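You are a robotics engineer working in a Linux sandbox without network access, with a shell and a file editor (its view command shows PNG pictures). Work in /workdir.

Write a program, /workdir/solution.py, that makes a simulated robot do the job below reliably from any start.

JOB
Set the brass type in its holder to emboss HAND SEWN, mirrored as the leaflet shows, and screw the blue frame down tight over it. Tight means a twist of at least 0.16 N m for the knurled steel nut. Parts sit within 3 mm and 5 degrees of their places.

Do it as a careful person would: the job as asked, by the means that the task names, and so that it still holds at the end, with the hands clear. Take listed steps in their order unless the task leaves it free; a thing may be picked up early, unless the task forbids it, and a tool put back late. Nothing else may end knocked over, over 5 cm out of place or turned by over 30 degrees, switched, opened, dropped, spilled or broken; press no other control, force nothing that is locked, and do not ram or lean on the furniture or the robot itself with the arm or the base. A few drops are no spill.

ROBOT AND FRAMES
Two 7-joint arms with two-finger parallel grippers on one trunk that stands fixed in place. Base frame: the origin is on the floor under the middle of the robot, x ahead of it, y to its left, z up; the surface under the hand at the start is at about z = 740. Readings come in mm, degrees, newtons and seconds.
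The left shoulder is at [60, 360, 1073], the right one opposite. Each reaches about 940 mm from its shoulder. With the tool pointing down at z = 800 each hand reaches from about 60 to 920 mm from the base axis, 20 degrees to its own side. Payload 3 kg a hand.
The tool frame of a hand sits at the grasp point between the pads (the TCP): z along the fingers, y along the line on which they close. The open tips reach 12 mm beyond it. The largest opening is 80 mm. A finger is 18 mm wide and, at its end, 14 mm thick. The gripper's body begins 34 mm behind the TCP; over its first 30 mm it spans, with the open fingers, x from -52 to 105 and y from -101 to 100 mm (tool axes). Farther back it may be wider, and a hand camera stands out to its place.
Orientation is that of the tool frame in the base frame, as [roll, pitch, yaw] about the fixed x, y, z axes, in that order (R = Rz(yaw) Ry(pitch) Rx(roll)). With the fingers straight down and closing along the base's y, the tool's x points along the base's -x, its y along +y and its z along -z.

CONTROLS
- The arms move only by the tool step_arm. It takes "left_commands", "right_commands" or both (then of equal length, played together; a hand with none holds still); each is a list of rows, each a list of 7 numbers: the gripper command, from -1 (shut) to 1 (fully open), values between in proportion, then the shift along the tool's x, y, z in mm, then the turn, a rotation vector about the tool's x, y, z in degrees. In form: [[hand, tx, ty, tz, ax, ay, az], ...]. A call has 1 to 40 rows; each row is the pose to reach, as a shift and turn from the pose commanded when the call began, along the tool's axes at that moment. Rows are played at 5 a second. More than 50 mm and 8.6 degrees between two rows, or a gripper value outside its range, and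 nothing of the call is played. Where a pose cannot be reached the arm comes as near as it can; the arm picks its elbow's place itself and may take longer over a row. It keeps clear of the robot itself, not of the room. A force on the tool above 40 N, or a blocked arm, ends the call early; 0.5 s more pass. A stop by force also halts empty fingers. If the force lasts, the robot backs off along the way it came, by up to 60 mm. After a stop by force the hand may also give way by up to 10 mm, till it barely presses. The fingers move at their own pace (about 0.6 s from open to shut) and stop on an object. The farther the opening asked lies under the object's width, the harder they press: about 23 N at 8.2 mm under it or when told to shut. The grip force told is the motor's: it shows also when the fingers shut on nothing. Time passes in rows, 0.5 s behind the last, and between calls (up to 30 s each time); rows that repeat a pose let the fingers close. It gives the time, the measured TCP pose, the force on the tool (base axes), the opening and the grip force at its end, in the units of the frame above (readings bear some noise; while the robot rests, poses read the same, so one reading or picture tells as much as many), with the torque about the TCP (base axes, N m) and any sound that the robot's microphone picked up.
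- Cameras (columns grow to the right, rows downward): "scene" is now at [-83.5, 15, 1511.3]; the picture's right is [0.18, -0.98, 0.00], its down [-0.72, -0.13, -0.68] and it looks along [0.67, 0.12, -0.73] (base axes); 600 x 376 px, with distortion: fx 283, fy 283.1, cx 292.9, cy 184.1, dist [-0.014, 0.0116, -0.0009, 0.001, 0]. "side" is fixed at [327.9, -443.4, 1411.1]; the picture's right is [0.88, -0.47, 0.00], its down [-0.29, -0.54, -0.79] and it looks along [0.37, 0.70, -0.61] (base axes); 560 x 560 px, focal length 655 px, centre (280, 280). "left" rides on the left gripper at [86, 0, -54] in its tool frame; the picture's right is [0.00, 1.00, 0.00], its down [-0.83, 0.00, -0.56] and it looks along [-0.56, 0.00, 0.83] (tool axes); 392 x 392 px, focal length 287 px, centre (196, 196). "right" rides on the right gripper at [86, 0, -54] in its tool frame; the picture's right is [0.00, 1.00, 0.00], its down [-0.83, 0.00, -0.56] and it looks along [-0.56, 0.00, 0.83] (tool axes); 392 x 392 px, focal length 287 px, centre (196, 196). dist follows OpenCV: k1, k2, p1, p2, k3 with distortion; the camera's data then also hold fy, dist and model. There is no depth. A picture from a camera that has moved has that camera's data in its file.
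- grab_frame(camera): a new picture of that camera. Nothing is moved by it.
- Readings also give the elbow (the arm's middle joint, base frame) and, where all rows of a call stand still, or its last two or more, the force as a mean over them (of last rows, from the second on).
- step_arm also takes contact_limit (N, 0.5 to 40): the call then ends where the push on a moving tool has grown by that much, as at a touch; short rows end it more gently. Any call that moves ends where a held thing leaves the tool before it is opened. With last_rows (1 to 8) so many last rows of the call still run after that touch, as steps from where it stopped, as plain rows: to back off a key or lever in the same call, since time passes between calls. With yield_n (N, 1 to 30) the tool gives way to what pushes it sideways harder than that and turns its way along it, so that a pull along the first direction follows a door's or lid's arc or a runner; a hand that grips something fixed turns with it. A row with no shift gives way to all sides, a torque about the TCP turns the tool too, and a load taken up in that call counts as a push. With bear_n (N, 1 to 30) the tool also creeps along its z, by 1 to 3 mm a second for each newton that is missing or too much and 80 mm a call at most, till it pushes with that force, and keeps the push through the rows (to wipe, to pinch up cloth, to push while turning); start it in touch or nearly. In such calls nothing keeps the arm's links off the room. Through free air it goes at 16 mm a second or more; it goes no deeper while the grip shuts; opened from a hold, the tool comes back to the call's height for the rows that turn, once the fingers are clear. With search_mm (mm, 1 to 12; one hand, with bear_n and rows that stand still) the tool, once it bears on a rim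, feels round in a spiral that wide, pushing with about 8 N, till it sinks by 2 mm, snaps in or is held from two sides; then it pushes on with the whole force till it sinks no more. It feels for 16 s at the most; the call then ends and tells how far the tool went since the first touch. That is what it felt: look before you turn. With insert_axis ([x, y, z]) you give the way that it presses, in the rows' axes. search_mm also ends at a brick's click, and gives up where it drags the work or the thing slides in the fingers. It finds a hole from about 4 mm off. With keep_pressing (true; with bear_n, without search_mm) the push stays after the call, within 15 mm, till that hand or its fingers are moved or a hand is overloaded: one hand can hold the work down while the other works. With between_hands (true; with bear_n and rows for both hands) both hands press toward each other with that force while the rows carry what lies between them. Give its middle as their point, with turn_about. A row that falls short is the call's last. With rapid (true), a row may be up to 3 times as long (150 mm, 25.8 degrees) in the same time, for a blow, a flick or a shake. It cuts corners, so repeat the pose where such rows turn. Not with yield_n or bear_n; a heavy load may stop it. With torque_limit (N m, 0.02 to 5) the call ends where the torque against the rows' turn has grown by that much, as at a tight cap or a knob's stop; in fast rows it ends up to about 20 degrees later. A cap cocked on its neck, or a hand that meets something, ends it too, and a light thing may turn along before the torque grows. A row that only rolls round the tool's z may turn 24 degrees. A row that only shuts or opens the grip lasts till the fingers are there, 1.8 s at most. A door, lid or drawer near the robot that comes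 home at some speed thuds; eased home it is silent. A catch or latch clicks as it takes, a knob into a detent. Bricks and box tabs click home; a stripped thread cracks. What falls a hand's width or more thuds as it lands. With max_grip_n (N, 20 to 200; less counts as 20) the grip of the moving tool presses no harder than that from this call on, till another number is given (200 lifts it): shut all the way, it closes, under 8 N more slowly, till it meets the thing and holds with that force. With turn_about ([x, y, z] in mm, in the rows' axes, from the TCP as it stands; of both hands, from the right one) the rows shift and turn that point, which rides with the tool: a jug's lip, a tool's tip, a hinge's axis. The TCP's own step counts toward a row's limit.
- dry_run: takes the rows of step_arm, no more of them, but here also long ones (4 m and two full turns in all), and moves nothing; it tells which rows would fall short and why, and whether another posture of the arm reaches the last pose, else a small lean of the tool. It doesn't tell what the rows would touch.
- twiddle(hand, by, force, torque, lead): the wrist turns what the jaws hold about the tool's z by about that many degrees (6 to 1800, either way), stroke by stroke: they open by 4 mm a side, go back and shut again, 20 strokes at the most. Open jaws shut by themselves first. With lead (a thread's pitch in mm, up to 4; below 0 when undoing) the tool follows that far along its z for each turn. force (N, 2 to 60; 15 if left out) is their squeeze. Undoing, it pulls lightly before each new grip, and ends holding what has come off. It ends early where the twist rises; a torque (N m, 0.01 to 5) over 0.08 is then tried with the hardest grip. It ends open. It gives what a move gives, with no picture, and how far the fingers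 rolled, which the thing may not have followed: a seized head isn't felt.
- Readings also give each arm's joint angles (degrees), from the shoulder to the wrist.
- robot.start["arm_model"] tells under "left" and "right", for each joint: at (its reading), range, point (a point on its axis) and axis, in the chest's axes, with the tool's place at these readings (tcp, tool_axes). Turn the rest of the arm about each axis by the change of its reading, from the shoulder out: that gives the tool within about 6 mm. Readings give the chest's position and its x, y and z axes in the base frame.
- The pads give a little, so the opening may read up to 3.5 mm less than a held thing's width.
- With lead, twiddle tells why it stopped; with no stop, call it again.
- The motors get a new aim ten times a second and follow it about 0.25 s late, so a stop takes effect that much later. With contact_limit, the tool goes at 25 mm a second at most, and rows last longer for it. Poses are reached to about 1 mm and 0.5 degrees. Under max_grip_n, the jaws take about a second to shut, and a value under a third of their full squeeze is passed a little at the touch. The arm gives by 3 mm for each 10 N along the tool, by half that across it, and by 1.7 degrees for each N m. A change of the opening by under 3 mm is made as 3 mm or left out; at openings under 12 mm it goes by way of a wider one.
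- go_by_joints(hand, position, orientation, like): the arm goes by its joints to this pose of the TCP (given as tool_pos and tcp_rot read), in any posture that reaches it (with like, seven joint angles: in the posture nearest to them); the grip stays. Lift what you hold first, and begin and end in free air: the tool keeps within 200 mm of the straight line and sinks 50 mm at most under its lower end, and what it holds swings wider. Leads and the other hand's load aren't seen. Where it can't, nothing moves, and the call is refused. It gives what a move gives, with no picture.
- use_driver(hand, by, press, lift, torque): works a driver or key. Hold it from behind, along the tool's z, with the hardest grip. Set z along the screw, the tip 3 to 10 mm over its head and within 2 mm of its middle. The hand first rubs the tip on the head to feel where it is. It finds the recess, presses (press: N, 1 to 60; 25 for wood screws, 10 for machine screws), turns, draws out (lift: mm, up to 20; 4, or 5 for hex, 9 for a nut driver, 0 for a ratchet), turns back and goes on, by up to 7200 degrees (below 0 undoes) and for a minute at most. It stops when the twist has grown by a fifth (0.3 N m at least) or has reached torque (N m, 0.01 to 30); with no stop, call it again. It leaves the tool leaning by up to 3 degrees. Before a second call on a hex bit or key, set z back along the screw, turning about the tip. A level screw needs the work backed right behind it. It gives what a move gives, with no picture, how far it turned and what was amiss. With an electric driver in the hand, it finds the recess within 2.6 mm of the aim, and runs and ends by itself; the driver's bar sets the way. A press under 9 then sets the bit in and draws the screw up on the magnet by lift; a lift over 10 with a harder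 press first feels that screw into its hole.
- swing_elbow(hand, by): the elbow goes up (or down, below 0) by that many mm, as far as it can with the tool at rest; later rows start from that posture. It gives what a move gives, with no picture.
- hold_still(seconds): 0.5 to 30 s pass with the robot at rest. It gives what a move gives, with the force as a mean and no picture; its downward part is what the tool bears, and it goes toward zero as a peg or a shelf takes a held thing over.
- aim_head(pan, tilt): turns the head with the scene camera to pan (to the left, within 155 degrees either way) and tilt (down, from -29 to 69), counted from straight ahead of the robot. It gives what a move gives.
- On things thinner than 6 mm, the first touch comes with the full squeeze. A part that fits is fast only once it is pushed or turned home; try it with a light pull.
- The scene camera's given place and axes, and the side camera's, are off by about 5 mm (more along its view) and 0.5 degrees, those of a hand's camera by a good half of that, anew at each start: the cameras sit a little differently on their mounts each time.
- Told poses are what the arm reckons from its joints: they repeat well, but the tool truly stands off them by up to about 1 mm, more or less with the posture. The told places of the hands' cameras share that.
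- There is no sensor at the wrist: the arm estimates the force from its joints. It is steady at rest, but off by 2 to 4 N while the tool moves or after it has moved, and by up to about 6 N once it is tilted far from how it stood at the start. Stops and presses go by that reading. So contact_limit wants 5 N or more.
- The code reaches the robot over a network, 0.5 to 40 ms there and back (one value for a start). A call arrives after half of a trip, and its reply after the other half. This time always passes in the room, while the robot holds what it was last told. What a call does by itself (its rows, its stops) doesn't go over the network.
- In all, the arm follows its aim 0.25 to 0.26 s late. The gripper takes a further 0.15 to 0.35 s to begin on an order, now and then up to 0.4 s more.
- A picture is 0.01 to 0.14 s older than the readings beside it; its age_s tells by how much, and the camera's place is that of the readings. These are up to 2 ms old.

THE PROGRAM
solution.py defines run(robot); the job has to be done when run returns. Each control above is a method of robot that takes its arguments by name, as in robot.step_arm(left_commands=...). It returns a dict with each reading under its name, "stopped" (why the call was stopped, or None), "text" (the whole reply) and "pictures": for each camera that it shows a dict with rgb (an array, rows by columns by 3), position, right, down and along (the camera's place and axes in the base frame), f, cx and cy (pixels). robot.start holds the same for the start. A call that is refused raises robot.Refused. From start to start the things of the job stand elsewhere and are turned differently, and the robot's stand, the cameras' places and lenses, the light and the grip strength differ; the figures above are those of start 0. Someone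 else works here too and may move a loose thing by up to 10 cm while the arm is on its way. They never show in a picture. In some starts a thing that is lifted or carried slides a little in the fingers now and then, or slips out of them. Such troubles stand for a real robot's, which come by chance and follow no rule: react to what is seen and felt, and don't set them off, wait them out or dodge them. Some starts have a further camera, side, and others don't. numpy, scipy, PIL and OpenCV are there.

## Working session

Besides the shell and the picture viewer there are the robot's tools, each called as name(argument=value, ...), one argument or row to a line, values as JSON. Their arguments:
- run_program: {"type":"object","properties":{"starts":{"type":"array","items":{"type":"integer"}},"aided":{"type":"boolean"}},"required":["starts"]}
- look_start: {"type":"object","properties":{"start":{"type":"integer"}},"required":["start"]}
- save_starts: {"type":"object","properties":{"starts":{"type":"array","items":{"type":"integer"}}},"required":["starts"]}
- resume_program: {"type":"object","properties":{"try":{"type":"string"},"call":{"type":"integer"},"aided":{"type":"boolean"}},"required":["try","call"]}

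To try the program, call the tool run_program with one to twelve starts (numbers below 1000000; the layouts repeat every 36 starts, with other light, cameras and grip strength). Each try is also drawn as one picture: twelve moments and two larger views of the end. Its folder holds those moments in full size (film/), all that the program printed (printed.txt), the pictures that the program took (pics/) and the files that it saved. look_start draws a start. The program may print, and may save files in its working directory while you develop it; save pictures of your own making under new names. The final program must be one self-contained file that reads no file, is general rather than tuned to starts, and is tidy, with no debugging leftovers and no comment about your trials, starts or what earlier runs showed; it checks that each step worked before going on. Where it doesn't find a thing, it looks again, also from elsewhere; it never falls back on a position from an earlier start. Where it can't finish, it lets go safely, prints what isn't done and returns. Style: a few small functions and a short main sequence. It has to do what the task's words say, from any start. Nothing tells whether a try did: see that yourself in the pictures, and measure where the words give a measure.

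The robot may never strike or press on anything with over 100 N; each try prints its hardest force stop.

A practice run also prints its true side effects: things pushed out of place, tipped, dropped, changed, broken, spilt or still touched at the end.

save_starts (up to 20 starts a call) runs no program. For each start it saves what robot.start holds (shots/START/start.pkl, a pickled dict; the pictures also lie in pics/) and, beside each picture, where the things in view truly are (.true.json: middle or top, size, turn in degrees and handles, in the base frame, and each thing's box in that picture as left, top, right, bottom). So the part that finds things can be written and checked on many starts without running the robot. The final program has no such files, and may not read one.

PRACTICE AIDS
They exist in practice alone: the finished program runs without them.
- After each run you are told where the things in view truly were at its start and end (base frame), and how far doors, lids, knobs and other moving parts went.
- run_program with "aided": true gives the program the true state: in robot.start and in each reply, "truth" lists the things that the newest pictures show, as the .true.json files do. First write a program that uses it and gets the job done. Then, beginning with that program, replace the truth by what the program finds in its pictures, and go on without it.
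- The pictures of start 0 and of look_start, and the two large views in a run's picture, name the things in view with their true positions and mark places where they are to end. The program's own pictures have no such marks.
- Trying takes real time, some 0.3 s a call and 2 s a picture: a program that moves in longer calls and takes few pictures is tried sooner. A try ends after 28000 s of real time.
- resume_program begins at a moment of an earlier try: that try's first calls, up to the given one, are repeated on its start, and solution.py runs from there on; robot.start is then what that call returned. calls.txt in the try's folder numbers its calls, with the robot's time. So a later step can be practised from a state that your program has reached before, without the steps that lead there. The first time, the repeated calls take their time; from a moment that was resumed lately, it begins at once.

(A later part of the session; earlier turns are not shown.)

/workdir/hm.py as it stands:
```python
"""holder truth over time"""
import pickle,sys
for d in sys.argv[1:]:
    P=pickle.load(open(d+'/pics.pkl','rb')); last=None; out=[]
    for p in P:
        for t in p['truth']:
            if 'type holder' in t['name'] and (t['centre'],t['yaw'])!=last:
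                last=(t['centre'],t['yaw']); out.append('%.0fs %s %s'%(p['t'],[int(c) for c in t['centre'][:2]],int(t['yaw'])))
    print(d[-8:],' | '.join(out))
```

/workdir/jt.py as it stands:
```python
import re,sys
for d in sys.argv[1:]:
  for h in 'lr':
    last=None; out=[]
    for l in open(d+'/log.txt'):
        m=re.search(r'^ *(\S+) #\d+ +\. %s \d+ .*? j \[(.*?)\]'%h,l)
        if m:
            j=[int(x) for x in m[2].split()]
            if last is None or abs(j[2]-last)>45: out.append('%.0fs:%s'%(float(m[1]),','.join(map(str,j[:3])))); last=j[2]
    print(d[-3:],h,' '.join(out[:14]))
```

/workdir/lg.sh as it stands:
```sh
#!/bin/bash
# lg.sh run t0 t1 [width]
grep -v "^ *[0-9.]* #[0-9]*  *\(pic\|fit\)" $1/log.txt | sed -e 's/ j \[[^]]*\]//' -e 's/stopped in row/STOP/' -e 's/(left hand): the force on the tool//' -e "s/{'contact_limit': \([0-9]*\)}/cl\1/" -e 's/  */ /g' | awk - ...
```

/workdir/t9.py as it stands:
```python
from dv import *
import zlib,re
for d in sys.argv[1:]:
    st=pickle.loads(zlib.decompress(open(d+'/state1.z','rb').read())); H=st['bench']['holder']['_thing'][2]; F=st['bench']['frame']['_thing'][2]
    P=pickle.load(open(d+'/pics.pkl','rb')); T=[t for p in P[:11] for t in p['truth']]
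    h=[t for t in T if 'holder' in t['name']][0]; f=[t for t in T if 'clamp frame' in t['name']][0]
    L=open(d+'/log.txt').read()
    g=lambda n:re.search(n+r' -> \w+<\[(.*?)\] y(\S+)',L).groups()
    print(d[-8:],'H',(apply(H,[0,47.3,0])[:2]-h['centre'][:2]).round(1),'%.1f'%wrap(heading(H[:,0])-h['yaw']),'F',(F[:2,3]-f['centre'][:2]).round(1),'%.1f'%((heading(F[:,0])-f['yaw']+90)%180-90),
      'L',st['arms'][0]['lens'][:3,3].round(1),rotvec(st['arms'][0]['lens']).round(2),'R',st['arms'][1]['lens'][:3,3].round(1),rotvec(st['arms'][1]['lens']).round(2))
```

run_program(
  starts=[146,147,151,152,154,155,157,158,159,160,162,163],
  aided=true,
)

```text
start 146: the program ran to its end; ended at 260 s after 196 calls; force stops 0; side effects: none; picture: runs/021_start146/film.png
truly, at the start (base frame, mm): type holder middle [726.0, 248.0, 758.0], turned -85.0 degrees; diamond type block middle [792.0, 574.0, 756.0], turned 177.0 degrees; letter n type block middle [861.0, 496.0, 756.0], turned 143.0 degrees; letter w type block middle [689.0, 574.0, 764.0], turned 33.0 degrees; letter e type block middle [598.0, -129.0, 756.0], turned -81.0 degrees; letter s type block middle [522.0, 342.0, 756.0], turned 41.0 degrees; blank space block middle [449.0, 627.0, 753.0], turned -106.0 degrees; letter d type block middle [789.0, 31.0, 756.0], turned 161.0 degrees; letter n type block middle [501.0, 234.0, 756.0], turned -23.0 degrees; letter a type block middle [520.0, 84.0, 756.0], turned 171.0 degrees; letter h type block middle [786.0, 447.0, 756.0], turned -160.0 degrees; diamond type block middle [477.0, 119.0, 756.0], turned 13.0 degrees; blue clamp frame middle [580.0, 258.0, 756.0], turned -89.0 degrees; knurled steel nut middle [416.0, 31.0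, 745.0], turned 160.0 degrees; knurled steel nut middle [807.0, -161.0, 745.0], turned -117.0 degrees; letter m type block middle [595.0, -5.0, 764.0], turned -90.0 degrees
truly, at the end (base frame, mm): type holder middle [726.0, 248.0, 758.0], turned -85.0 degrees; diamond type block middle [792.0, 574.0, 756.0], turned 177.0 degrees; letter n type block middle [861.0, 496.0, 756.0], turned 143.0 degrees; letter w type block middle [689.0, 574.0, 764.0], turned 33.0 degrees; letter e type block middle [598.0, -129.0, 756.0], turned -81.0 degrees; letter s type block middle [522.0, 342.0, 756.0], turned 41.0 degrees; blank space block middle [449.0, 627.0, 753.0], turned -106.0 degrees; letter d type block middle [789.0, 31.0, 756.0], turned 161.0 degrees; letter n type block middle [501.0, 234.0, 756.0], turned -23.0 degrees; letter a type block middle [520.0, 84.0, 756.0], turned 171.0 degrees; letter h type block middle [786.0, 447.0, 756.0], turned -160.0 degrees; diamond type block middle [477.0, 119.0, 756.0], turned 14.0 degrees; blue clamp frame middle [580.0, 258.0, 756.0], turned -89.0 degrees; knurled steel nut middle [416.0, 31.0, 745.0], turned 160.0 degrees; knurled steel nut middle [807.0, -161.0, 745.0], turned -117.0 degrees; bare handle rod middle [615.0, -470.0, 860.0], turned -90.0 degrees
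Trying again: the fingers met something on their way to the diamond
Trying again: the diamond is no longer where it was
Trying again: the diamond is no longer where it was
Trying again: the diamond is no longer where it was
Trying again: the diamond is no longer where it was
Trying again: the diamond is no longer where it was
Stopped, as it went wrong time and again. Not done: block 1 (diamond), block 2 (N), block 3 (W), block 4 (E), block 5 (S), block 6 (blank), block 7 (D), block 8 (N), block 9 (A), block 10 (H), block 11 (diamond), the frame, the first nut, the second nut
t 260.2 calls 196 pics 68 cpu 31

start 147: the program ran to its end; ended at 465 s after 316 calls; force stops 0; side effects: none; picture: runs/021_start147/film.png
truly, at the start (base frame, mm): type holder middle [746.0, 159.0, 758.0], turned -85.0 degrees; diamond type block middle [556.0, 290.0, 756.0], turned -100.0 degrees; letter n type block middle [840.0, 344.0, 756.0], turned 35.0 degrees; letter w type block middle [901.0, 366.0, 756.0], turned -60.0 degrees; letter e type block middle [765.0, -144.0, 756.0], turned 172.0 degrees; letter s type block middle [695.0, 571.0, 756.0], turned 8.0 degrees; blank space block middle [536.0, 253.0, 753.0], turned -81.0 degrees; letter d type block middle [550.0, 195.0, 756.0], turned -99.0 degrees; letter n type block middle [499.0, 399.0, 756.0], turned -27.0 degrees; letter a type block middle [650.0, -175.0, 764.0], turned 97.0 degrees; letter h type block middle [485.0, 240.0, 756.0], turned 39.0 degrees; diamond type block middle [723.0, -156.0, 756.0], turned -67.0 degrees; blue clamp frame middle [615.0, 150.0, 756.0], turned -90.0 degrees; knurled steel nut middle [494.0, 184.0, 745.0], turned 103.0 degrees; knurled steel nut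 middle [556.0, -157.0, 753.0], turned 66.0 degrees; letter t type block middle [597.0, -116.0, 764.0], turned -108.0 degrees
truly, at the end (base frame, mm): type holder middle [746.0, 159.0, 758.0], turned -85.0 degrees; diamond type block middle [691.0, 239.0, 768.0], turned 95.0 degrees; letter n type block middle [692.0, 224.0, 768.0], turned -85.0 degrees; letter w type block middle [694.0, 203.0, 768.0], turned -85.0 degrees; letter e type block middle [696.0, 183.0, 768.0], turned -85.0 degrees; letter s type block middle [697.0, 168.0, 768.0], turned -85.0 degrees; blank space block middle [699.0, 154.0, 765.0], turned -85.0 degrees; letter d type block middle [700.0, 139.0, 768.0], turned -85.0 degrees; letter n type block middle [702.0, 122.0, 768.0], turned -85.0 degrees; letter a type block middle [450.0, 61.0, 756.0], turned -145.0 degrees; letter h type block middle [485.0, 240.0, 756.0], turned 39.0 degrees; diamond type block middle [723.0, -156.0, 756.0], turned -67.0 degrees; blue clamp frame middle [615.0, 150.0, 756.0], turned -90.0 degrees; knurled steel nut middle [494.0, 184.0, 745.0], turned 103.0 degrees; knurled steel nut middle [556.0, -157.0, 753.0], turned 66.0 degrees; bare handle rod middle [665.0, -570.0, 860.0], turned -90.0 degrees
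Trying again: the right arm did not get where it should: None
Stopped, as row 1 steps farther than a row can; nothing moved. Not done: block 9 (A), block 10 (H), block 11 (diamond), the frame, the first nut, the second nut
t 464.7 calls 316 pics 87 cpu 34

start 151: the program ran to its end; ended at 595 s after 401 calls; force stops 0; side effects: none; picture: runs/021_start151/film.png
truly, at the start (base frame, mm): type holder middle [726.0, 151.0, 758.0], turned -96.0 degrees; diamond type block middle [728.0, 345.0, 764.0], turned -143.0 degrees; letter n type block middle [706.0, 552.0, 756.0], turned -51.0 degrees; letter w type block middle [453.0, 165.0, 756.0], turned 101.0 degrees; letter e type block middle [503.0, -227.0, 756.0], turned -21.0 degrees; letter s type block middle [479.0, 451.0, 756.0], turned -54.0 degrees; blank space block middle [389.0, 277.0, 753.0], turned 33.0 degrees; letter d type block middle [655.0, -36.0, 764.0], turned -73.0 degrees; letter n type block middle [437.0, 223.0, 756.0], turned -121.0 degrees; letter a type block middle [451.0, 85.0, 756.0], turned 101.0 degrees; letter h type block middle [728.0, 446.0, 764.0], turned -48.0 degrees; diamond type block middle [475.0, -31.0, 756.0], turned 165.0 degrees; blue clamp frame middle [576.0, 157.0, 756.0], turned -91.0 degrees; knurled steel nut middle [788.0, -58.0, 745.0], turned -146.0 degrees; knurled steel nut middle [456.0, -110.0, 745.0], turned 99.0 degrees; letter t type block middle [655.0, -105.0, 764.0], turned -90.0 degrees
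truly, at the end (base frame, mm): type holder middle [726.0, 151.0, 758.0], turned -96.0 degrees; diamond type block middle [687.0, 241.0, 768.0], turned 84.0 degrees; letter n type block middle [675.0, 123.0, 768.0], turned -96.0 degrees; letter w type block middle [684.0, 205.0, 768.0], turned -96.0 degrees; letter e type block middle [682.0, 185.0, 768.0], turned -96.0 degrees; letter s type block middle [680.0, 169.0, 768.0], turned -96.0 degrees; blank space block middle [678.0, 155.0, 765.0], turned 84.0 degrees; letter d type block middle [677.0, 140.0, 768.0], turned -96.0 degrees; letter n type block middle [686.0, 225.0, 768.0], turned -96.0 degrees; letter a type block middle [673.0, 106.0, 768.0], turned -96.0 degrees; letter h type block middle [671.0, 88.0, 768.0], turned -96.0 degrees; diamond type block middle [611.0, 30.0, 747.0], turned 75.0 degrees; blue clamp frame middle [575.0, 157.0, 756.0], turned -92.0 degrees; knurled steel nut middle [788.0, -58.0, 745.0], turned -146.0 degrees; knurled steel nut middle [456.0, -110.0, 745.0], turned 99.0 degrees; bare handle rod middle [615.0, -570.0, 860.0], turned -90.0 degrees
Trying again: the blank slipped out of the fingers
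Trying again: the unread slipped out of the fingers
Trying again: the blank slipped out of the fingers
Trying again: the blank slipped out of the fingers
Trying again: the diamond slipped out of the fingers
Stopped, as the unread cannot be grasped where it lies. Not done: block 11 (diamond), the frame, the first nut, the second nut
t 595.4 calls 401 pics 107 cpu 39

start 152: the program ran to its end; ended at 273 s after 209 calls; force stops 0; side effects: none; picture: runs/021_start152/film.png
truly, at the start (base frame, mm): type holder middle [690.0, 240.0, 758.0], turned -88.0 degrees; diamond type block middle [741.0, 470.0, 764.0], turned -33.0 degrees; letter n type block middle [467.0, 565.0, 756.0], turned 18.0 degrees; letter w type block middle [805.0, 412.0, 756.0], turned -173.0 degrees; letter e type block middle [794.0, -75.0, 756.0], turned 48.0 degrees; letter s type block middle [740.0, 556.0, 764.0], turned -135.0 degrees; blank space block middle [807.0, 119.0, 753.0], turned -135.0 degrees; letter d type block middle [576.0, -64.0, 764.0], turned -62.0 degrees; letter n type block middle [505.0, 466.0, 756.0], turned 153.0 degrees; letter a type block middle [437.0, 243.0, 756.0], turned -116.0 degrees; letter h type block middle [537.0, 536.0, 756.0], turned 70.0 degrees; diamond type block middle [770.0, 11.0, 756.0], turned 58.0 degrees; blue clamp frame middle [568.0, 238.0, 756.0], turned -90.0 degrees; knurled steel nut middle [520.0, 56.0, 745.0], turned 164.0 degrees; knurled steel nut middle [418.0, 186.0, 745.0], turned -11.0 degrees; letter b type block middle [595.0, 505.0, 764.0], turned -90.0 degrees
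truly, at the end (base frame, mm): type holder middle [690.0, 240.0, 758.0], turned -88.0 degrees; diamond type block middle [741.0, 471.0, 764.0], turned -33.0 degrees; letter n type block middle [467.0, 565.0, 756.0], turned 18.0 degrees; letter w type block middle [805.0, 412.0, 756.0], turned -173.0 degrees; letter e type block middle [794.0, -75.0, 756.0], turned 48.0 degrees; letter s type block middle [740.0, 556.0, 764.0], turned -135.0 degrees; blank space block middle [807.0, 119.0, 753.0], turned -135.0 degrees; letter d type block middle [576.0, -64.0, 764.0], turned -62.0 degrees; letter n type block middle [505.0, 466.0, 756.0], turned 153.0 degrees; letter a type block middle [380.0, 279.0, 756.0], turned -114.0 degrees; letter h type block middle [537.0, 536.0, 756.0], turned 70.0 degrees; diamond type block middle [770.0, 11.0, 756.0], turned 58.0 degrees; blue clamp frame middle [568.0, 238.0, 756.0], turned -90.0 degrees; knurled steel nut middle [520.0, 56.0, 745.0], turned 164.0 degrees; knurled steel nut middle [418.0, 186.0, 745.0], turned -11.0 degrees; bare handle rod middle [615.0, -470.0, 860.0], turned -90.0 degrees
Trying again: the fingers met something on their way to the diamond
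Trying again: the fingers met something on their way to the diamond
Trying again: the fingers met something on their way to the diamond
Trying again: the fingers met something on their way to the diamond
Trying again: the fingers met something on their way to the diamond
Trying again: the fingers met something on their way to the diamond
Stopped, as it went wrong time and again. Not done: block 1 (diamond), block 2 (N), block 3 (W), block 4 (E), block 5 (S), block 6 (blank), block 7 (D), block 8 (N), block 9 (A), block 10 (H), block 11 (diamond), the frame, the first nut, the second nut
t 272.5 calls 209 pics 72 cpu 34

start 154: the program ran to its end; ended at 870 s after 534 calls; force stops 0; side effects: none; picture: runs/021_start154/film.png
truly, at the start (base frame, mm): type holder middle [649.0, 195.0, 758.0], turned -91.0 degrees; diamond type block middle [397.0, 166.0, 756.0], turned -179.0 degrees; letter n type block middle [752.0, 120.0, 756.0], turned 15.0 degrees; letter w type block middle [614.0, 396.0, 764.0], turned 102.0 degrees; letter e type block middle [557.0, -187.0, 756.0], turned -117.0 degrees; letter s type block middle [423.0, 521.0, 756.0], turned 43.0 degrees; blank space block middle [635.0, 493.0, 761.0], turned 70.0 degrees; letter d type block middle [513.0, -124.0, 764.0], turned -1.0 degrees; letter n type block middle [399.0, 448.0, 756.0], turned -165.0 degrees; letter a type block middle [622.0, -99.0, 764.0], turned -91.0 degrees; letter h type block middle [365.0, 313.0, 756.0], turned -165.0 degrees; diamond type block middle [739.0, -102.0, 756.0], turned -147.0 degrees; blue clamp frame middle [503.0, 242.0, 756.0], turned -87.0 degrees; knurled steel nut middle [680.0, -88.0, 753.0], turned -172.0 degrees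; knurled steel nut middle [727.0, -15.0, 745.0], turned -138.0 degrees; letter t type block middle [601.0, -52.0, 764.0], turned -90.0 degrees
truly, at the end (base frame, mm): type holder middle [647.0, 195.0, 758.0], turned -91.0 degrees; diamond type block middle [601.0, 281.0, 768.0], turned 89.0 degrees; letter n type block middle [601.0, 266.0, 768.0], turned -91.0 degrees; letter w type block middle [601.0, 245.0, 768.0], turned -91.0 degrees; letter e type block middle [600.0, 225.0, 768.0], turned -91.0 degrees; letter s type block middle [600.0, 209.0, 768.0], turned -91.0 degrees; blank space block middle [600.0, 195.0, 765.0], turned -91.0 degrees; letter d type block middle [600.0, 180.0, 768.0], turned -91.0 degrees; letter n type block middle [599.0, 163.0, 768.0], turned 89.0 degrees; letter a type block middle [599.0, 145.0, 768.0], turned -91.0 degrees; letter h type block middle [598.0, 127.0, 768.0], turned -91.0 degrees; diamond type block middle [598.0, 110.0, 768.0], turned -91.0 degrees; blue clamp frame middle [601.0, 195.0, 765.0], turned -91.0 degrees; knurled steel nut middle [597.0, 67.0, 773.0], turned -78.0 degrees; knurled steel nut middle [602.0, 324.0, 773.0], turned -72.0 degrees; bare handle rod middle [565.0, -520.0, 860.0], turned -90.0 degrees
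Trying again: the left arm did not get where it should: None
t 869.7 calls 534 pics 96 cpu 34

start 155: the program ran to its end; ended at 471 s after 314 calls; force stops 0; side effects: none; picture: runs/021_start155/film.png
truly, at the start (base frame, mm): type holder middle [777.0, 241.0, 758.0], turned -93.0 degrees; diamond type block middle [586.0, 649.0, 756.0], turned 93.0 degrees; letter n type block middle [563.0, 238.0, 756.0], turned 174.0 degrees; letter w type block middle [553.0, 607.0, 756.0], turned -162.0 degrees; letter e type block middle [759.0, -63.0, 764.0], turned -126.0 degrees; letter s type block middle [578.0, 429.0, 756.0], turned 141.0 degrees; blank space block middle [773.0, 578.0, 761.0], turned 118.0 degrees; letter d type block middle [469.0, 152.0, 756.0], turned 169.0 degrees; letter n type block middle [887.0, 532.0, 756.0], turned -79.0 degrees; letter a type block middle [826.0, -40.0, 756.0], turned -177.0 degrees; letter h type block middle [920.0, 419.0, 756.0], turned 177.0 degrees; diamond type block middle [554.0, 139.0, 756.0], turned -11.0 degrees; blue clamp frame middle [617.0, 247.0, 756.0], turned -89.0 degrees; knurled steel nut middle [596.0, -126.0, 745.0], turned -27.0 degrees; knurled steel nut middle [703.0, -86.0, 753.0], turned -40.0 degrees; letter b type block middle [661.0, 504.0, 764.0], turned -91.0 degrees
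truly, at the end (base frame, mm): type holder middle [777.0, 241.0, 758.0], turned -93.0 degrees; diamond type block middle [586.0, 649.0, 756.0], turned 93.0 degrees; letter n type block middle [734.0, 313.0, 768.0], turned 87.0 degrees; letter w type block middle [733.0, 292.0, 768.0], turned -93.0 degrees; letter e type block middle [731.0, 272.0, 768.0], turned -93.0 degrees; letter s type block middle [730.0, 256.0, 768.0], turned -93.0 degrees; blank space block middle [730.0, 242.0, 765.0], turned -93.0 degrees; letter d type block middle [729.0, 228.0, 768.0], turned -93.0 degrees; letter n type block middle [729.0, 211.0, 768.0], turned 87.0 degrees; letter a type block middle [727.0, 193.0, 768.0], turned -93.0 degrees; letter h type block middle [920.0, 419.0, 756.0], turned 177.0 degrees; diamond type block middle [734.0, 328.0, 768.0], turned -93.0 degrees; blue clamp frame middle [617.0, 247.0, 756.0], turned -89.0 degrees; knurled steel nut middle [596.0, -126.0, 745.0], turned -27.0 degrees; knurled steel nut middle [703.0, -86.0, 753.0], turned -40.0 degrees; bare handle rod middle [665.0, -470.0, 860.0], turned -90.0 degrees
Trying again: the right arm did not get where it should: None
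Stopped, as the H cannot be grasped where it lies. Not done: block 10 (H), block 11 (diamond), the frame, the first nut, the second nut
t 470.6 calls 314 pics 82 cpu 32

start 157: the program ran to its end; ended at 810 s after 521 calls; force stops 0; side effects: none; picture: runs/021_start157/film.png
truly, at the start (base frame, mm): type holder middle [721.0, 199.0, 758.0], turned -97.0 degrees; diamond type block middle [654.0, 622.0, 756.0], turned -164.0 degrees; letter n type block middle [748.0, 400.0, 764.0], turned -93.0 degrees; letter w type block middle [801.0, 591.0, 756.0], turned 60.0 degrees; letter e type block middle [442.0, 102.0, 756.0], turned 71.0 degrees; letter s type block middle [469.0, 371.0, 756.0], turned 0.0 degrees; blank space block middle [507.0, 349.0, 753.0], turned 26.0 degrees; letter d type block middle [826.0, -85.0, 756.0], turned -134.0 degrees; letter n type block middle [836.0, 412.0, 756.0], turned -17.0 degrees; letter a type block middle [741.0, -118.0, 764.0], turned 114.0 degrees; letter h type block middle [658.0, 407.0, 764.0], turned 127.0 degrees; diamond type block middle [549.0, -164.0, 756.0], turned 144.0 degrees; blue clamp frame middle [569.0, 201.0, 756.0], turned -91.0 degrees; knurled steel nut middle [818.0, -30.0, 745.0], turned 16.0 degrees; knurled steel nut middle [736.0, 6.0, 753.0], turned 16.0 degrees; letter m type block middle [595.0, -55.0, 764.0], turned -90.0 degrees
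truly, at the end (base frame, mm): type holder middle [721.0, 199.0, 758.0], turned -97.0 degrees; diamond type block middle [663.0, 121.0, 768.0], turned 83.0 degrees; letter n type block middle [682.0, 274.0, 768.0], turned 83.0 degrees; letter w type block middle [680.0, 254.0, 768.0], turned -97.0 degrees; letter e type block middle [677.0, 234.0, 768.0], turned -97.0 degrees; letter s type block middle [675.0, 218.0, 768.0], turned -97.0 degrees; blank space block middle [674.0, 204.0, 765.0], turned -97.0 degrees; letter d type block middle [672.0, 190.0, 768.0], turned -97.0 degrees; letter n type block middle [669.0, 173.0, 768.0], turned -97.0 degrees; letter a type block middle [667.0, 155.0, 768.0], turned -97.0 degrees; letter h type block middle [665.0, 137.0, 768.0], turned 83.0 degrees; diamond type block middle [684.0, 290.0, 768.0], turned -97.0 degrees; blue clamp frame middle [673.0, 205.0, 765.0], turned -97.0 degrees; knurled steel nut middle [818.0, -30.0, 745.0], turned 16.0 degrees; knurled steel nut middle [690.0, 332.0, 773.0], turned 128.0 degrees; bare handle rod middle [615.0, -520.0, 860.0], turned -90.0 degrees
Trying again: the diamond slipped out of the fingers
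Trying again: the diamond slipped out of the fingers
Trying again: the diamond slipped out of the fingers
Stopped, as the nut cannot be grasped where it lies. Not done: the second nut
t 809.5 calls 521 pics 109 cpu 38

start 158: the program ran to its end; ended at 400 s after 301 calls; force stops 0; side effects: none; picture: runs/021_start158/film.png
truly, at the start (base frame, mm): type holder middle [757.0, 304.0, 758.0], turned -95.0 degrees; diamond type block middle [803.0, 665.0, 756.0], turned 104.0 degrees; letter n type block middle [721.0, 701.0, 756.0], turned -150.0 degrees; letter w type block middle [505.0, 398.0, 756.0], turned -41.0 degrees; letter e type block middle [465.0, 279.0, 756.0], turned -84.0 degrees; letter s type block middle [497.0, 447.0, 756.0], turned -31.0 degrees; blank space block middle [750.0, 519.0, 761.0], turned -24.0 degrees; letter d type block middle [456.0, 104.0, 756.0], turned -172.0 degrees; letter n type block middle [526.0, 346.0, 756.0], turned -141.0 degrees; letter a type block middle [616.0, -86.0, 756.0], turned -168.0 degrees; letter h type block middle [867.0, 653.0, 756.0], turned -142.0 degrees; diamond type block middle [564.0, 34.0, 756.0], turned -126.0 degrees; blue clamp frame middle [624.0, 310.0, 756.0], turned -88.0 degrees; knurled steel nut middle [506.0, 240.0, 745.0], turned 157.0 degrees; knurled steel nut middle [831.0, -81.0, 745.0], turned 115.0 degrees; letter m type block middle [645.0, 45.0, 764.0], turned -90.0 degrees
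truly, at the end (base frame, mm): type holder middle [757.0, 304.0, 758.0], turned -95.0 degrees; diamond type block middle [803.0, 665.0, 756.0], turned 104.0 degrees; letter n type block middle [721.0, 701.0, 756.0], turned -150.0 degrees; letter w type block middle [714.0, 358.0, 768.0], turned -95.0 degrees; letter e type block middle [713.0, 337.0, 768.0], turned -95.0 degrees; letter s type block middle [497.0, 447.0, 756.0], turned -31.0 degrees; blank space block middle [750.0, 519.0, 761.0], turned -24.0 degrees; letter d type block middle [456.0, 104.0, 756.0], turned -172.0 degrees; letter n type block middle [716.0, 378.0, 768.0], turned 85.0 degrees; letter a type block middle [616.0, -86.0, 756.0], turned -168.0 degrees; letter h type block middle [867.0, 653.0, 756.0], turned -142.0 degrees; diamond type block middle [718.0, 394.0, 768.0], turned -95.0 degrees; blue clamp frame middle [624.0, 310.0, 756.0], turned -88.0 degrees; knurled steel nut middle [506.0, 240.0, 745.0], turned 157.0 degrees; knurled steel nut middle [831.0, -81.0, 745.0], turned 115.0 degrees; bare handle rod middle [665.0, -420.0, 860.0], turned -90.0 degrees
Trying again: the E does not sit in its place
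Stopped, as no E was found. Not done: block 4 (E), block 5 (S), block 6 (blank), block 7 (D), block 8 (N), block 9 (A), block 10 (H), block 11 (diamond), the frame, the first nut, the second nut
t 400.3 calls 301 pics 109 cpu 41

start 159: the program ran to its end; ended at 860 s after 534 calls; force stops 0; side effects: none; picture: runs/021_start159/film.png
truly, at the start (base frame, mm): type holder middle [714.0, 139.0, 758.0], turned -85.0 degrees; diamond type block middle [536.0, 357.0, 756.0], turned -83.0 degrees; letter n type block middle [510.0, 317.0, 756.0], turned -36.0 degrees; letter w type block middle [397.0, 224.0, 756.0], turned -168.0 degrees; letter e type block middle [801.0, -62.0, 756.0], turned -157.0 degrees; letter s type block middle [782.0, 423.0, 756.0], turned -50.0 degrees; blank space block middle [466.0, 160.0, 753.0], turned -8.0 degrees; letter d type block middle [793.0, -138.0, 756.0], turned 41.0 degrees; letter n type block middle [660.0, 506.0, 756.0], turned 100.0 degrees; letter a type block middle [478.0, 10.0, 756.0], turned -67.0 degrees; letter h type block middle [504.0, 446.0, 756.0], turned -179.0 degrees; diamond type block middle [454.0, -133.0, 756.0], turned -129.0 degrees; blue clamp frame middle [565.0, 150.0, 756.0], turned -90.0 degrees; knurled steel nut middle [490.0, 89.0, 745.0], turned -98.0 degrees; knurled steel nut middle [498.0, -87.0, 745.0], turned 160.0 degrees; letter m type block middle [595.0, -105.0, 764.0], turned -90.0 degrees
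truly, at the end (base frame, mm): type holder middle [712.0, 139.0, 758.0], turned -85.0 degrees; diamond type block middle [657.0, 220.0, 768.0], turned 95.0 degrees; letter n type block middle [658.0, 204.0, 768.0], turned -85.0 degrees; letter w type block middle [660.0, 184.0, 768.0], turned -85.0 degrees; letter e type block middle [662.0, 164.0, 768.0], turned -85.0 degrees; letter s type block middle [663.0, 148.0, 768.0], turned -85.0 degrees; blank space block middle [664.0, 134.0, 765.0], turned 95.0 degrees; letter d type block middle [666.0, 119.0, 768.0], turned -85.0 degrees; letter n type block middle [667.0, 102.0, 768.0], turned -85.0 degrees; letter a type block middle [669.0, 85.0, 768.0], turned -85.0 degrees; letter h type block middle [670.0, 67.0, 768.0], turned -85.0 degrees; diamond type block middle [672.0, 51.0, 768.0], turned 95.0 degrees; blue clamp frame middle [665.0, 135.0, 765.0], turned -85.0 degrees; knurled steel nut middle [653.0, 262.0, 773.0], turned -2.0 degrees; knurled steel nut middle [676.0, 7.0, 773.0], turned -106.0 degrees; bare handle rod middle [615.0, -570.0, 860.0], turned -90.0 degrees
Trying again: the W is no longer where it was
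t 860.1 calls 534 pics 101 cpu 35

start 160: the program ran to its end; ended at 563 s after 375 calls; force stops 0; side effects: none; picture: runs/021_start160/film.png
truly, at the start (base frame, mm): type holder middle [730.0, 202.0, 758.0], turned -92.0 degrees; diamond type block middle [598.0, 576.0, 756.0], turned -133.0 degrees; letter n type block middle [670.0, 491.0, 764.0], turned 109.0 degrees; letter w type block middle [472.0, 546.0, 756.0], turned 50.0 degrees; letter e type block middle [495.0, 48.0, 756.0], turned -167.0 degrees; letter s type block middle [648.0, 565.0, 756.0], turned 99.0 degrees; blank space block middle [430.0, 339.0, 753.0], turned -124.0 degrees; letter d type block middle [694.0, -126.0, 764.0], turned -30.0 degrees; letter n type block middle [771.0, 402.0, 756.0], turned 7.0 degrees; letter a type block middle [476.0, 244.0, 756.0], turned -31.0 degrees; letter h type block middle [478.0, 484.0, 756.0], turned 168.0 degrees; diamond type block middle [883.0, -19.0, 756.0], turned 143.0 degrees; blue clamp frame middle [600.0, 162.0, 756.0], turned -91.0 degrees; knurled steel nut middle [493.0, 0.0, 745.0], turned -30.0 degrees; knurled steel nut middle [505.0, 295.0, 745.0], turned 86.0 degrees; letter m type block middle [563.0, -82.0, 764.0], turned -90.0 degrees
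truly, at the end (base frame, mm): type holder middle [730.0, 203.0, 758.0], turned -92.0 degrees; diamond type block middle [686.0, 290.0, 768.0], turned 88.0 degrees; letter n type block middle [681.0, 172.0, 768.0], turned -92.0 degrees; letter w type block middle [684.0, 254.0, 768.0], turned -92.0 degrees; letter e type block middle [683.0, 234.0, 768.0], turned -92.0 degrees; letter s type block middle [682.0, 218.0, 768.0], turned -92.0 degrees; blank space block middle [682.0, 204.0, 765.0], turned 88.0 degrees; letter d type block middle [681.0, 189.0, 768.0], turned -92.0 degrees; letter n type block middle [685.0, 275.0, 768.0], turned -92.0 degrees; letter a type block middle [680.0, 155.0, 768.0], turned -92.0 degrees; letter h type block middle [679.0, 137.0, 768.0], turned 88.0 degrees; diamond type block middle [883.0, -19.0, 756.0], turned 143.0 degrees; blue clamp frame middle [600.0, 162.0, 756.0], turned -91.0 degrees; knurled steel nut middle [493.0, 0.0, 745.0], turned -30.0 degrees; knurled steel nut middle [505.0, 295.0, 745.0], turned 86.0 degrees; bare handle rod middle [615.0, -520.0, 860.0], turned -90.0 degrees
Stopped, as no diamond was found. Not done: block 11 (diamond), the frame, the first nut, the second nut
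t 562.6 calls 375 pics 117 cpu 42

start 162: the program ran to its end; ended at 369 s after 309 calls; force stops 0; side effects: none; picture: runs/021_start162/film.png
truly, at the start (base frame, mm): type holder middle [744.0, 136.0, 758.0], turned -92.0 degrees; diamond type block middle [625.0, 493.0, 764.0], turned 114.0 degrees; letter n type block middle [532.0, 180.0, 756.0], turned 48.0 degrees; letter w type block middle [557.0, 137.0, 756.0], turned -87.0 degrees; letter e type block middle [501.0, 136.0, 756.0], turned -111.0 degrees; letter s type block middle [644.0, 410.0, 764.0], turned -89.0 degrees; blank space block middle [467.0, 261.0, 753.0], turned 25.0 degrees; letter d type block middle [884.0, -82.0, 756.0], turned -5.0 degrees; letter n type block middle [556.0, 243.0, 756.0], turned -119.0 degrees; letter a type block middle [881.0, -171.0, 756.0], turned 87.0 degrees; letter h type block middle [798.0, 381.0, 756.0], turned -13.0 degrees; diamond type block middle [547.0, 12.0, 756.0], turned 14.0 degrees; blue clamp frame middle [615.0, 150.0, 756.0], turned -90.0 degrees; knurled steel nut middle [431.0, 57.0, 745.0], turned -28.0 degrees; knurled steel nut middle [504.0, 74.0, 745.0], turned 59.0 degrees; letter b type block middle [578.0, 428.0, 764.0], turned -76.0 degrees
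truly, at the end (base frame, mm): type holder middle [744.0, 136.0, 758.0], turned -92.0 degrees; diamond type block middle [625.0, 493.0, 764.0], turned 114.0 degrees; letter n type block middle [698.0, 207.0, 768.0], turned -92.0 degrees; letter w type block middle [698.0, 186.0, 768.0], turned -92.0 degrees; letter e type block middle [697.0, 166.0, 768.0], turned -92.0 degrees; letter s type block middle [697.0, 150.0, 768.0], turned -92.0 degrees; blank space block middle [696.0, 136.0, 765.0], turned -92.0 degrees; letter d type block middle [884.0, -82.0, 756.0], turned -5.0 degrees; letter n type block middle [556.0, 243.0, 756.0], turned -119.0 degrees; letter a type block middle [881.0, -171.0, 756.0], turned 87.0 degrees; letter h type block middle [798.0, 381.0, 756.0], turned -13.0 degrees; diamond type block middle [699.0, 222.0, 768.0], turned -92.0 degrees; blue clamp frame middle [615.0, 150.0, 756.0], turned -90.0 degrees; knurled steel nut middle [431.0, 57.0, 745.0], turned -28.0 degrees; knurled steel nut middle [504.0, 74.0, 745.0], turned 59.0 degrees; bare handle rod middle [665.0, -570.0, 860.0], turned -90.0 degrees
Trying again: the blank slipped out of the fingers
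Trying again: the right arm did not get where it should: None
Stopped, as the D cannot be grasped where it lies. Not done: block 7 (D), block 8 (N), block 9 (A), block 10 (H), block 11 (diamond), the frame, the first nut, the second nut
t 369.3 calls 309 pics 72 cpu 31

start 163: the program ran to its end; ended at 390 s after 261 calls; force stops 0; side effects: none; picture: runs/021_start163/film.png
truly, at the start (base frame, mm): type holder middle [734.0, 149.0, 758.0], turned -91.0 degrees; diamond type block middle [504.0, 434.0, 756.0], turned 112.0 degrees; letter n type block middle [699.0, 337.0, 764.0], turned 87.0 degrees; letter w type block middle [622.0, 561.0, 756.0], turned -56.0 degrees; letter e type block middle [517.0, -236.0, 756.0], turned 111.0 degrees; letter s type block middle [837.0, 308.0, 756.0], turned -176.0 degrees; blank space block middle [584.0, 402.0, 753.0], turned 37.0 degrees; letter d type block middle [916.0, -121.0, 756.0], turned -145.0 degrees; letter n type block middle [493.0, 123.0, 756.0], turned -50.0 degrees; letter a type block middle [723.0, -227.0, 756.0], turned -96.0 degrees; letter h type block middle [546.0, 158.0, 756.0], turned -7.0 degrees; diamond type block middle [491.0, -35.0, 756.0], turned 35.0 degrees; blue clamp frame middle [615.0, 150.0, 756.0], turned -90.0 degrees; knurled steel nut middle [554.0, 58.0, 745.0], turned 25.0 degrees; knurled steel nut middle [850.0, -134.0, 745.0], turned -65.0 degrees; letter b type block middle [645.0, 405.0, 764.0], turned -90.0 degrees
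truly, at the end (base frame, mm): type holder middle [734.0, 149.0, 758.0], turned -91.0 degrees; diamond type block middle [504.0, 434.0, 756.0], turned 112.0 degrees; letter n type block middle [688.0, 220.0, 768.0], turned 89.0 degrees; letter w type block middle [688.0, 199.0, 768.0], turned -91.0 degrees; letter e type block middle [687.0, 179.0, 768.0], turned -91.0 degrees; letter s type block middle [687.0, 163.0, 768.0], turned -91.0 degrees; blank space block middle [687.0, 149.0, 765.0], turned -91.0 degrees; letter d type block middle [916.0, -121.0, 756.0], turned -145.0 degrees; letter n type block middle [493.0, 123.0, 756.0], turned -50.0 degrees; letter a type block middle [723.0, -227.0, 756.0], turned -96.0 degrees; letter h type block middle [546.0, 158.0, 756.0], turned -7.0 degrees; diamond type block middle [688.0, 235.0, 768.0], turned -91.0 degrees; blue clamp frame middle [615.0, 149.0, 756.0], turned -90.0 degrees; knurled steel nut middle [554.0, 58.0, 745.0], turned 25.0 degrees; knurled steel nut middle [850.0, -134.0, 745.0], turned -65.0 degrees; bare handle rod middle [665.0, -570.0, 860.0], turned -90.0 degrees
Trying again: the blank slipped out of the fingers
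Stopped, as the D cannot be grasped where it lies. Not done: block 7 (D), block 8 (N), block 9 (A), block 10 (H), block 11 (diamond), the frame, the first nut, the second nut
t 390.2 calls 261 pics 75 cpu 32
```

```bash
cd /workdir && export OMP_NUM_THREADS=1 OPENBLAS_NUM_THREADS=1
python3 t9.py runs/021_start*; for s in 147 154 155 162; do echo == $s; grep -B3 "did not get where" runs/021_start$s/log.txt | grep -v " fit\| pic" | sed 's/  */ /g' | cut -c1-210; done; grep -h UNWIND runs/021*/log.txt | sed 's/  */ /g' | head -20
```

```text
start146 H [-3.5  2.8] 0.9 F [-2.9 -0.6] 1.3 L [ -9.4   3.7 -11.6] [ 0.83  1.04 -0.97] R [-1.7 -4.6  0.2] [-0.78  0.7  -1.04]
start147 H [-0.2  1. ] 0.5 F [0.  1.1] 0.2 L [-0.9  1.1  5.1] [-0.17 -0.28  0.03] R [-2.6 -3.3  1.4] [-0.11 -0.04 -0.15]
start151 H [ 0.1 -0.1] 0.3 F [ 0.6 -0.2] -0.2 L [ 2.5 -0.2 -1.1] [-0.05  0.6   0.16] R [ 0.3  0.1 -4.7] [-0.1  -0.12 -0.35]
start152 H [-3.1  2.6] 0.9 F [-2.2  0.5] 1.5 L [-6.   1.7  3. ] [ 0.9   1.43 -0.41] R [-1.7 -4.4 -1. ] [-0.04  0.09 -0.67]
start154 H [-0.6  0.1] 0.1 F [-0.8  0.7] -0.0 L [-2.6 -2.3 -4.9] [-0.2  0.2 -0.2] R [-0.9 -2.9  2.8] [ 0.12  0.2  -0.  ]
start155 H [ 0.2 -0.9] 0.2 F [ 0.9 -1.2] 0.6 L [-0.2 -0.6 -2.2] [-0.01  0.43 -0.42] R [ 2.6  0.6 -1.8] [-0.11  0.01 -0.29]
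start157 H [-0.4 -0.4] -0.1 F [-0.  -1.3] 0.1 L [ 0.8  0.8 -2.5] [ 0.16 -0.08 -0.27] R [-1.1 -3.  -0.7] [-0.12  0.03 -0.54]
start158 H [0.1 1.1] -0.4 F [0.  1.4] 0.2 L [-3.5 -2.9 -0.9] [ 0.06  0.01 -0.11] R [ 2.1 -1.6  8. ] [ 0.43 -0.19  0.12]
start159 H [-0.3  0.8] 0.1 F [-0.2  0.2] 0.3 L [ 0.4  1.5 -1.5] [-0.13  0.08 -0.29] R [2.6 0.8 0.4] [ 0.51 -0.34 -0.34]
start160 H [-0.5  0.1] -0.2 F [-0.1 -0.6] 0.4 L [-2.4  2.5 -2.1] [-0.13  0.53 -0.46] R [2.  1.  3.9] [-0.04  0.05  0.04]
start162 H [-0.9 -0.1] 0.5 F [-0.5  0.2] 0.2 L [ 1.9 -1.   2.8] [-0.06  0.03 -0.02] R [-1.3  0.5 -0.7] [-0.4  -0.02 -0.36]
start163 H [ 0.6 -0.4] 0.1 F [ 0.6 -0.3] -0.2 L [-1.1 -0.5 -2.2] [-0.11 -0.24  0.38] R [-1.9 -0.1  0.6] [ 0.   -0.16  0.39]
== 147
 284.7 #207 set_down right <[450. 60. 0.] y-54.5 t0.0>
 289.4 #208 . r 21 [559.1 -11.4 836.9] F [-2.5 0.1 0.8] Tz 0.04 w 20.8 22.7 j [ 153 -69 -107 108 -74 69 51] 
 291.7 #209 . r 15 [474. 43.2 837.2] F [-3.1 0.4 1.7] Tz 0.04 w 20.8 23.2 j [ 164 -53 -116 116 -61 54 118] 
 291.7 #209 PRINT Trying again: the right arm did not get where it should: None
 291.7 #209 recover the right arm did not get where it should: None
== 154
 411.4 #265 . l 2 [363. 312.6 765.5] F [0.4 0.3 4.7] Tz 0.2 w 20.5 45.0 j [-138 -17 163 162 68 5 -208] 
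 411.4 #265 hover <[68.5 0. 12. ] y-0.0 t0.0> (0 0 45)
 413.1 #266 . l 16 [362.2 312.9 814.3] F [ 0.9 -0.4 0.7] Tz -0.06 w 20.5 45.1 j [-104 1 111 172 -4 8 -154] 
 413.1 #266 PRINT Trying again: the left arm did not get where it should: None
 413.1 #266 recover the left arm did not get where it should: None
== 155
 398.6 #268 take A<[826.7 -40.8 -0.2] y-177.0 t0.0> G(right <[826.7 -40.8 24.8] y3.0 t160.0> o36)
 403.5 #269 . r 21 [ 743.9 -135.7 932.7] F [-0.5 -0.2 -1.7] Tz 0.03 w 36.0 0.1 j [ 158 -51 -123 90 -64 63 -94] 
 405.2 #270 . r 9 [811.2 -58.5 853.5] F [ 0.8 0.8 -0.8] Tz 0.09 w 36.0 0.1 j [ 164 -96 -88 67 -112 79 -124] 
 405.2 #270 PRINT Trying again: the right arm did not get where it should: None
 405.2 #270 recover the right arm did not get where it should: None
== 162
 346.9 #243 take D<[884.4 -81.7 -0.2] y-4.9 t0.0> G(right <[884.4 -81.7 24.8] y-4.9 t135.0> o36)
 351.8 #244 . r 21 [ 763.3 -195.7 962.3] F [ 1.5 -1.1 -0.4] Tz 0.04 w 35.3 0.0 j [ 149 -61 -106 91 -94 84 -73] 
 353.8 #245 . r 11 [879.9 -85.5 840.6] F [-1.3 -0.7 -1. ] Tz 0.08 w 35.3 0.1 j [ 164 -99 -94 62 -136 59 -113] 
 353.8 #245 PRINT Trying again: the right arm did not get where it should: None
 353.8 #245 recover the right arm did not get where it should: None
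 177.8 #125 UNWIND left [ 399.7 539.8 1070. ] [-27. -29. -0. 148. -0. 61. -28.] None
 155.3 #122 UNWIND left [ 400.2 540.3 1070.5] [-28. -29. -0. 148. -0. 61. -28.] None
 69.4 #41 UNWIND right [ 399.6 -540.6 1070. ] [ 9. -34. -34. 147. -20. 65. -11.] None
 453.7 #307 UNWIND left [ 399.8 540. 1069.6] [-28. -29. -0. 148. -0. 61. -28.] None
 68.5 #41 UNWIND right [ 399.7 -540.1 1069.5] [ 9. -35. -34. 147. -21. 65. -11.] None
 69.8 #41 UNWIND right [ 399.8 -540.8 1069.5] [ 9. -34. -34. 147. -20. 65. -11.] None
 153.7 #113 UNWIND left [ 400.1 539.9 1070.1] [-27. -29. -0. 148. -0. 61. -28.] None
 69.6 #41 UNWIND right [ 400.2 -540.6 1070. ] [ 9. -34. -34. 147. -20. 65. -10.] None
 68.5 #41 UNWIND right [ 399.8 -539.9 1069.8] [ 9. -35. -34. 147. -21. 64. -11.] None
 314.6 #215 UNWIND left [ 399.7 539.9 1070. ] [-28. -29. -0. 148. -0. 61. -28.] None
 136.9 #102 UNWIND left [ 400.2 540.4 1069.8] [-27. -29. -1. 148. -0. 61. -28.] None
 71.6 #41 UNWIND right [ 400.4 -540.3 1070.6] [ 9. -34. -34. 146. -20. 65. -10.] None
 139.0 #98 UNWIND left [ 400. 540.2 1069.9] [-27. -29. -1. 147. -0. 61. -28.] None
```

```bash
cd /workdir && for s in 155 157 162 163; do echo == $s; grep "dry:" runs/021_start$s/log.txt | tail -n 40 | sed 's/  */ /g' | cut -d' ' -f4- | sed 's/[0-9]\+/N/g' | sort | uniq -c | sort -rn | head -3 | cut -c1-200;  grep "dry:" runs/021_start$s/log.txt | tail -n 2 | sed 's/  */ /g' | cut -c1-200; grep -c "dry:" runs/021_start$s/log.txt; done
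```

```text
== 155
      4 dry: (row N: joint N at its end (N is at the shoulder); short by N.N mm and N.N degrees; another posture of the arm reaches the last po
      3 dry: (row N: joint N at its end (N is at the shoulder); short by N.N mm and N.N degrees; another posture of the arm reaches the last p
      1 dry: (row N: joint N, N at its end (N is at the shoulder); short by N.N mm and N.N degrees; another posture of the arm reaches the last
 408.0 #279 dry: (row 4: joint 1, 2 at its end (1 is at the shoulder); short by 11.0 mm and 0.0 degrees; another posture of the arm reaches the las
 408.0 #280 dry: (row 1: joint 1 at its end (1 is at the shoulder); short by 2.0 mm and 11.0 degrees; another posture of the arm reaches the last p
9
== 157
0
== 162
     33 dry: (row N: joint N, N at its end (N is at the shoulder); short by N.N mm and N.N degrees; another posture of the arm reaches the las
      7 dry: (row N: joint N, N at its end (N is at the shoulder); short by N.N mm and N.N degrees; another posture of the arm reaches the last
 356.4 #304 dry: (row 5: joint 1, 2 at its end (1 is at the shoulder); short by 32.0 mm and 0.0 degrees; another posture of the arm reaches the las
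 356.4 #305 dry: (row 2: joint 1, 2 at its end (1 is at the shoulder); short by 2.0 mm and 13.0 degrees; another posture of the arm reaches the las
58
== 163
0
```

```bash
cd /workdir && grep -v " fit\| pic" runs/021_start147/log.txt | awk '$1>291 && $1<312' | sed 's/  */ /g' | cut -c1-150; echo ...; grep -v " fit\| pic" runs/021_start147/log.txt | tail -12 | sed 's/  */ /g' | cut -c1-170; sed -n '205,212p' runs/021_start147/calls.txt | cut -c1-250
```

```text
 291.7 #209 . r 15 [474. 43.2 837.2] F [-3.1 0.4 1.7] Tz 0.04 w 20.8 23.2 j [ 164 -53 -116 116 -61 54 118] 
 291.7 #209 PRINT Trying again: the right arm did not get where it should: None
 291.7 #209 recover the right arm did not get where it should: None
 291.7 #209 put_aside right
 291.7 #210 dry: (row 1: joint 1, 7 at its end (1 is at the shoulder); short by 19.0 mm and 12.0 degrees; another posture of the arm reaches the la
 291.7 #211 set_down right <[450. 60. 0.] y-144.5 t0.0>
 296.4 #212 . r 21 [458.1 53.7 836.4] F [-3.8 0.7 0.9] Tz 0.03 w 20.8 22.9 j [ 159 -67 -106 116 -75 66 -39] 
 300.1 #213 . r 16 [450.5 59.2 776.4] F [-4.4 -0.1 -1.5] Tz 0.03 w 20.8 23.5 j [ 161 -76 -109 114 -84 67 -123] 
 302.6 #214 . r 12 {'contact_limit': 7} [449.2 59.7 766.7] F [-4.3 1.5 1.7] Tz 0.04 w 20.8 23.1 j [ 162 -76 -110 114 -85 66 -123] stopped in row 10 (r
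 303.9 #215 . r 2 [449.2 59.7 766.7] F [-4.6 1.6 1.8] Tz 0.05 w 32.6 0.1 j [ 162 -76 -110 114 -85 66 -123] 
 305.4 #216 . r 5 [449.4 59.4 811.9] F [-5. 0. 1.9] Tz -0.06 w 32.6 0.1 j [ 160 -73 -105 116 -81 69 -125] 
 305.4 #216 inspect block [450. 60. 740.]
 310.1 #218 . r 21 [488.8 68.2 836.1] F [-2.1 0.3 2.9] Tz 0.0 w 80.0 0.1 j [ 164 -65 -110 110 -71 65 22] 
 311.6 #219 . r 5 [492.9 69.1 836.4] F [-3.5 0.4 1.2] Tz 0.06 w 80.0 0.1 j [ 164 -66 -109 109 -71 66 37] 
...
 446.5 #305 . r 13 {'contact_limit': 7} [450.1 60.7 765.2] F [-3.1 0.5 2. ] Tz -0.07 w 20.8 22.3 j [ 162 -75 -111 114 -84 65 -123] stopped in row 13 (right hand): the for
 447.6 #306 . r 2 [450.1 60.7 765.2] F [-3.2 0.5 1.8] Tz -0.06 w 32.6 0.1 j [ 162 -75 -111 114 -84 65 -123] 
 449.1 #307 . r 5 [450. 60.9 810.1] F [-3. 1. 1.1] Tz 0.04 w 32.6 0.1 j [ 160 -72 -106 115 -80 68 -124] 
 449.1 #307 inspect block [450. 60. 740.]
 453.8 #309 . r 21 [489.2 68.3 836.4] F [-4. -0.6 2.5] Tz 0.04 w 80.0 0.1 j [ 164 -65 -110 109 -71 65 22] 
 455.3 #310 . r 5 [493.1 69.6 836.3] F [-4.5 -1. 0.2] Tz -0.02 w 80.0 0.1 j [ 164 -66 -109 108 -71 66 37] 
 457.0 #312 . r 6 [408. 51.8 835.6] F [-4. 1.1 2. ] Tz -0.05 w 80.0 0.0 j [ 159 -62 -106 123 -73 62 47] 
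 457.0 #313 find_block [450. 60. 740.] ( )
 457.0 #313 find_block -> A<[449.5 61.2 -0.2] y-144.9 t0.0>
 459.1 #314 . r 2 [408. 51.8 835.6] F [-4.2 1. 1.9] Tz -0.05 w 80.0 0.1 j [ 159 -62 -106 123 -73 62 47] 
 460.6 #315 . r 5 [408.2 51.8 880.7] F [-3.1 -0.4 1. ] Tz 0.07 w 80.0 0.0 j [ 156 -59 -101 124 -68 65 45] 
 464.7 #316 . r 18 [ 401.9 -541.7 1067.3] F [-2.2 1.4 1. ] Tz -0.09 w 80.0 0.0 j [ 58 -82 -60 141 -62 102 23] 
205 280.5 s grab_frame
206 283.4 s step_arm
207 284.7 s step_arm
208 289.4 s step_arm
209 291.7 s step_arm
210 291.7 s dry_run
211 291.7 s dry_run
212 296.4 s step_arm
```

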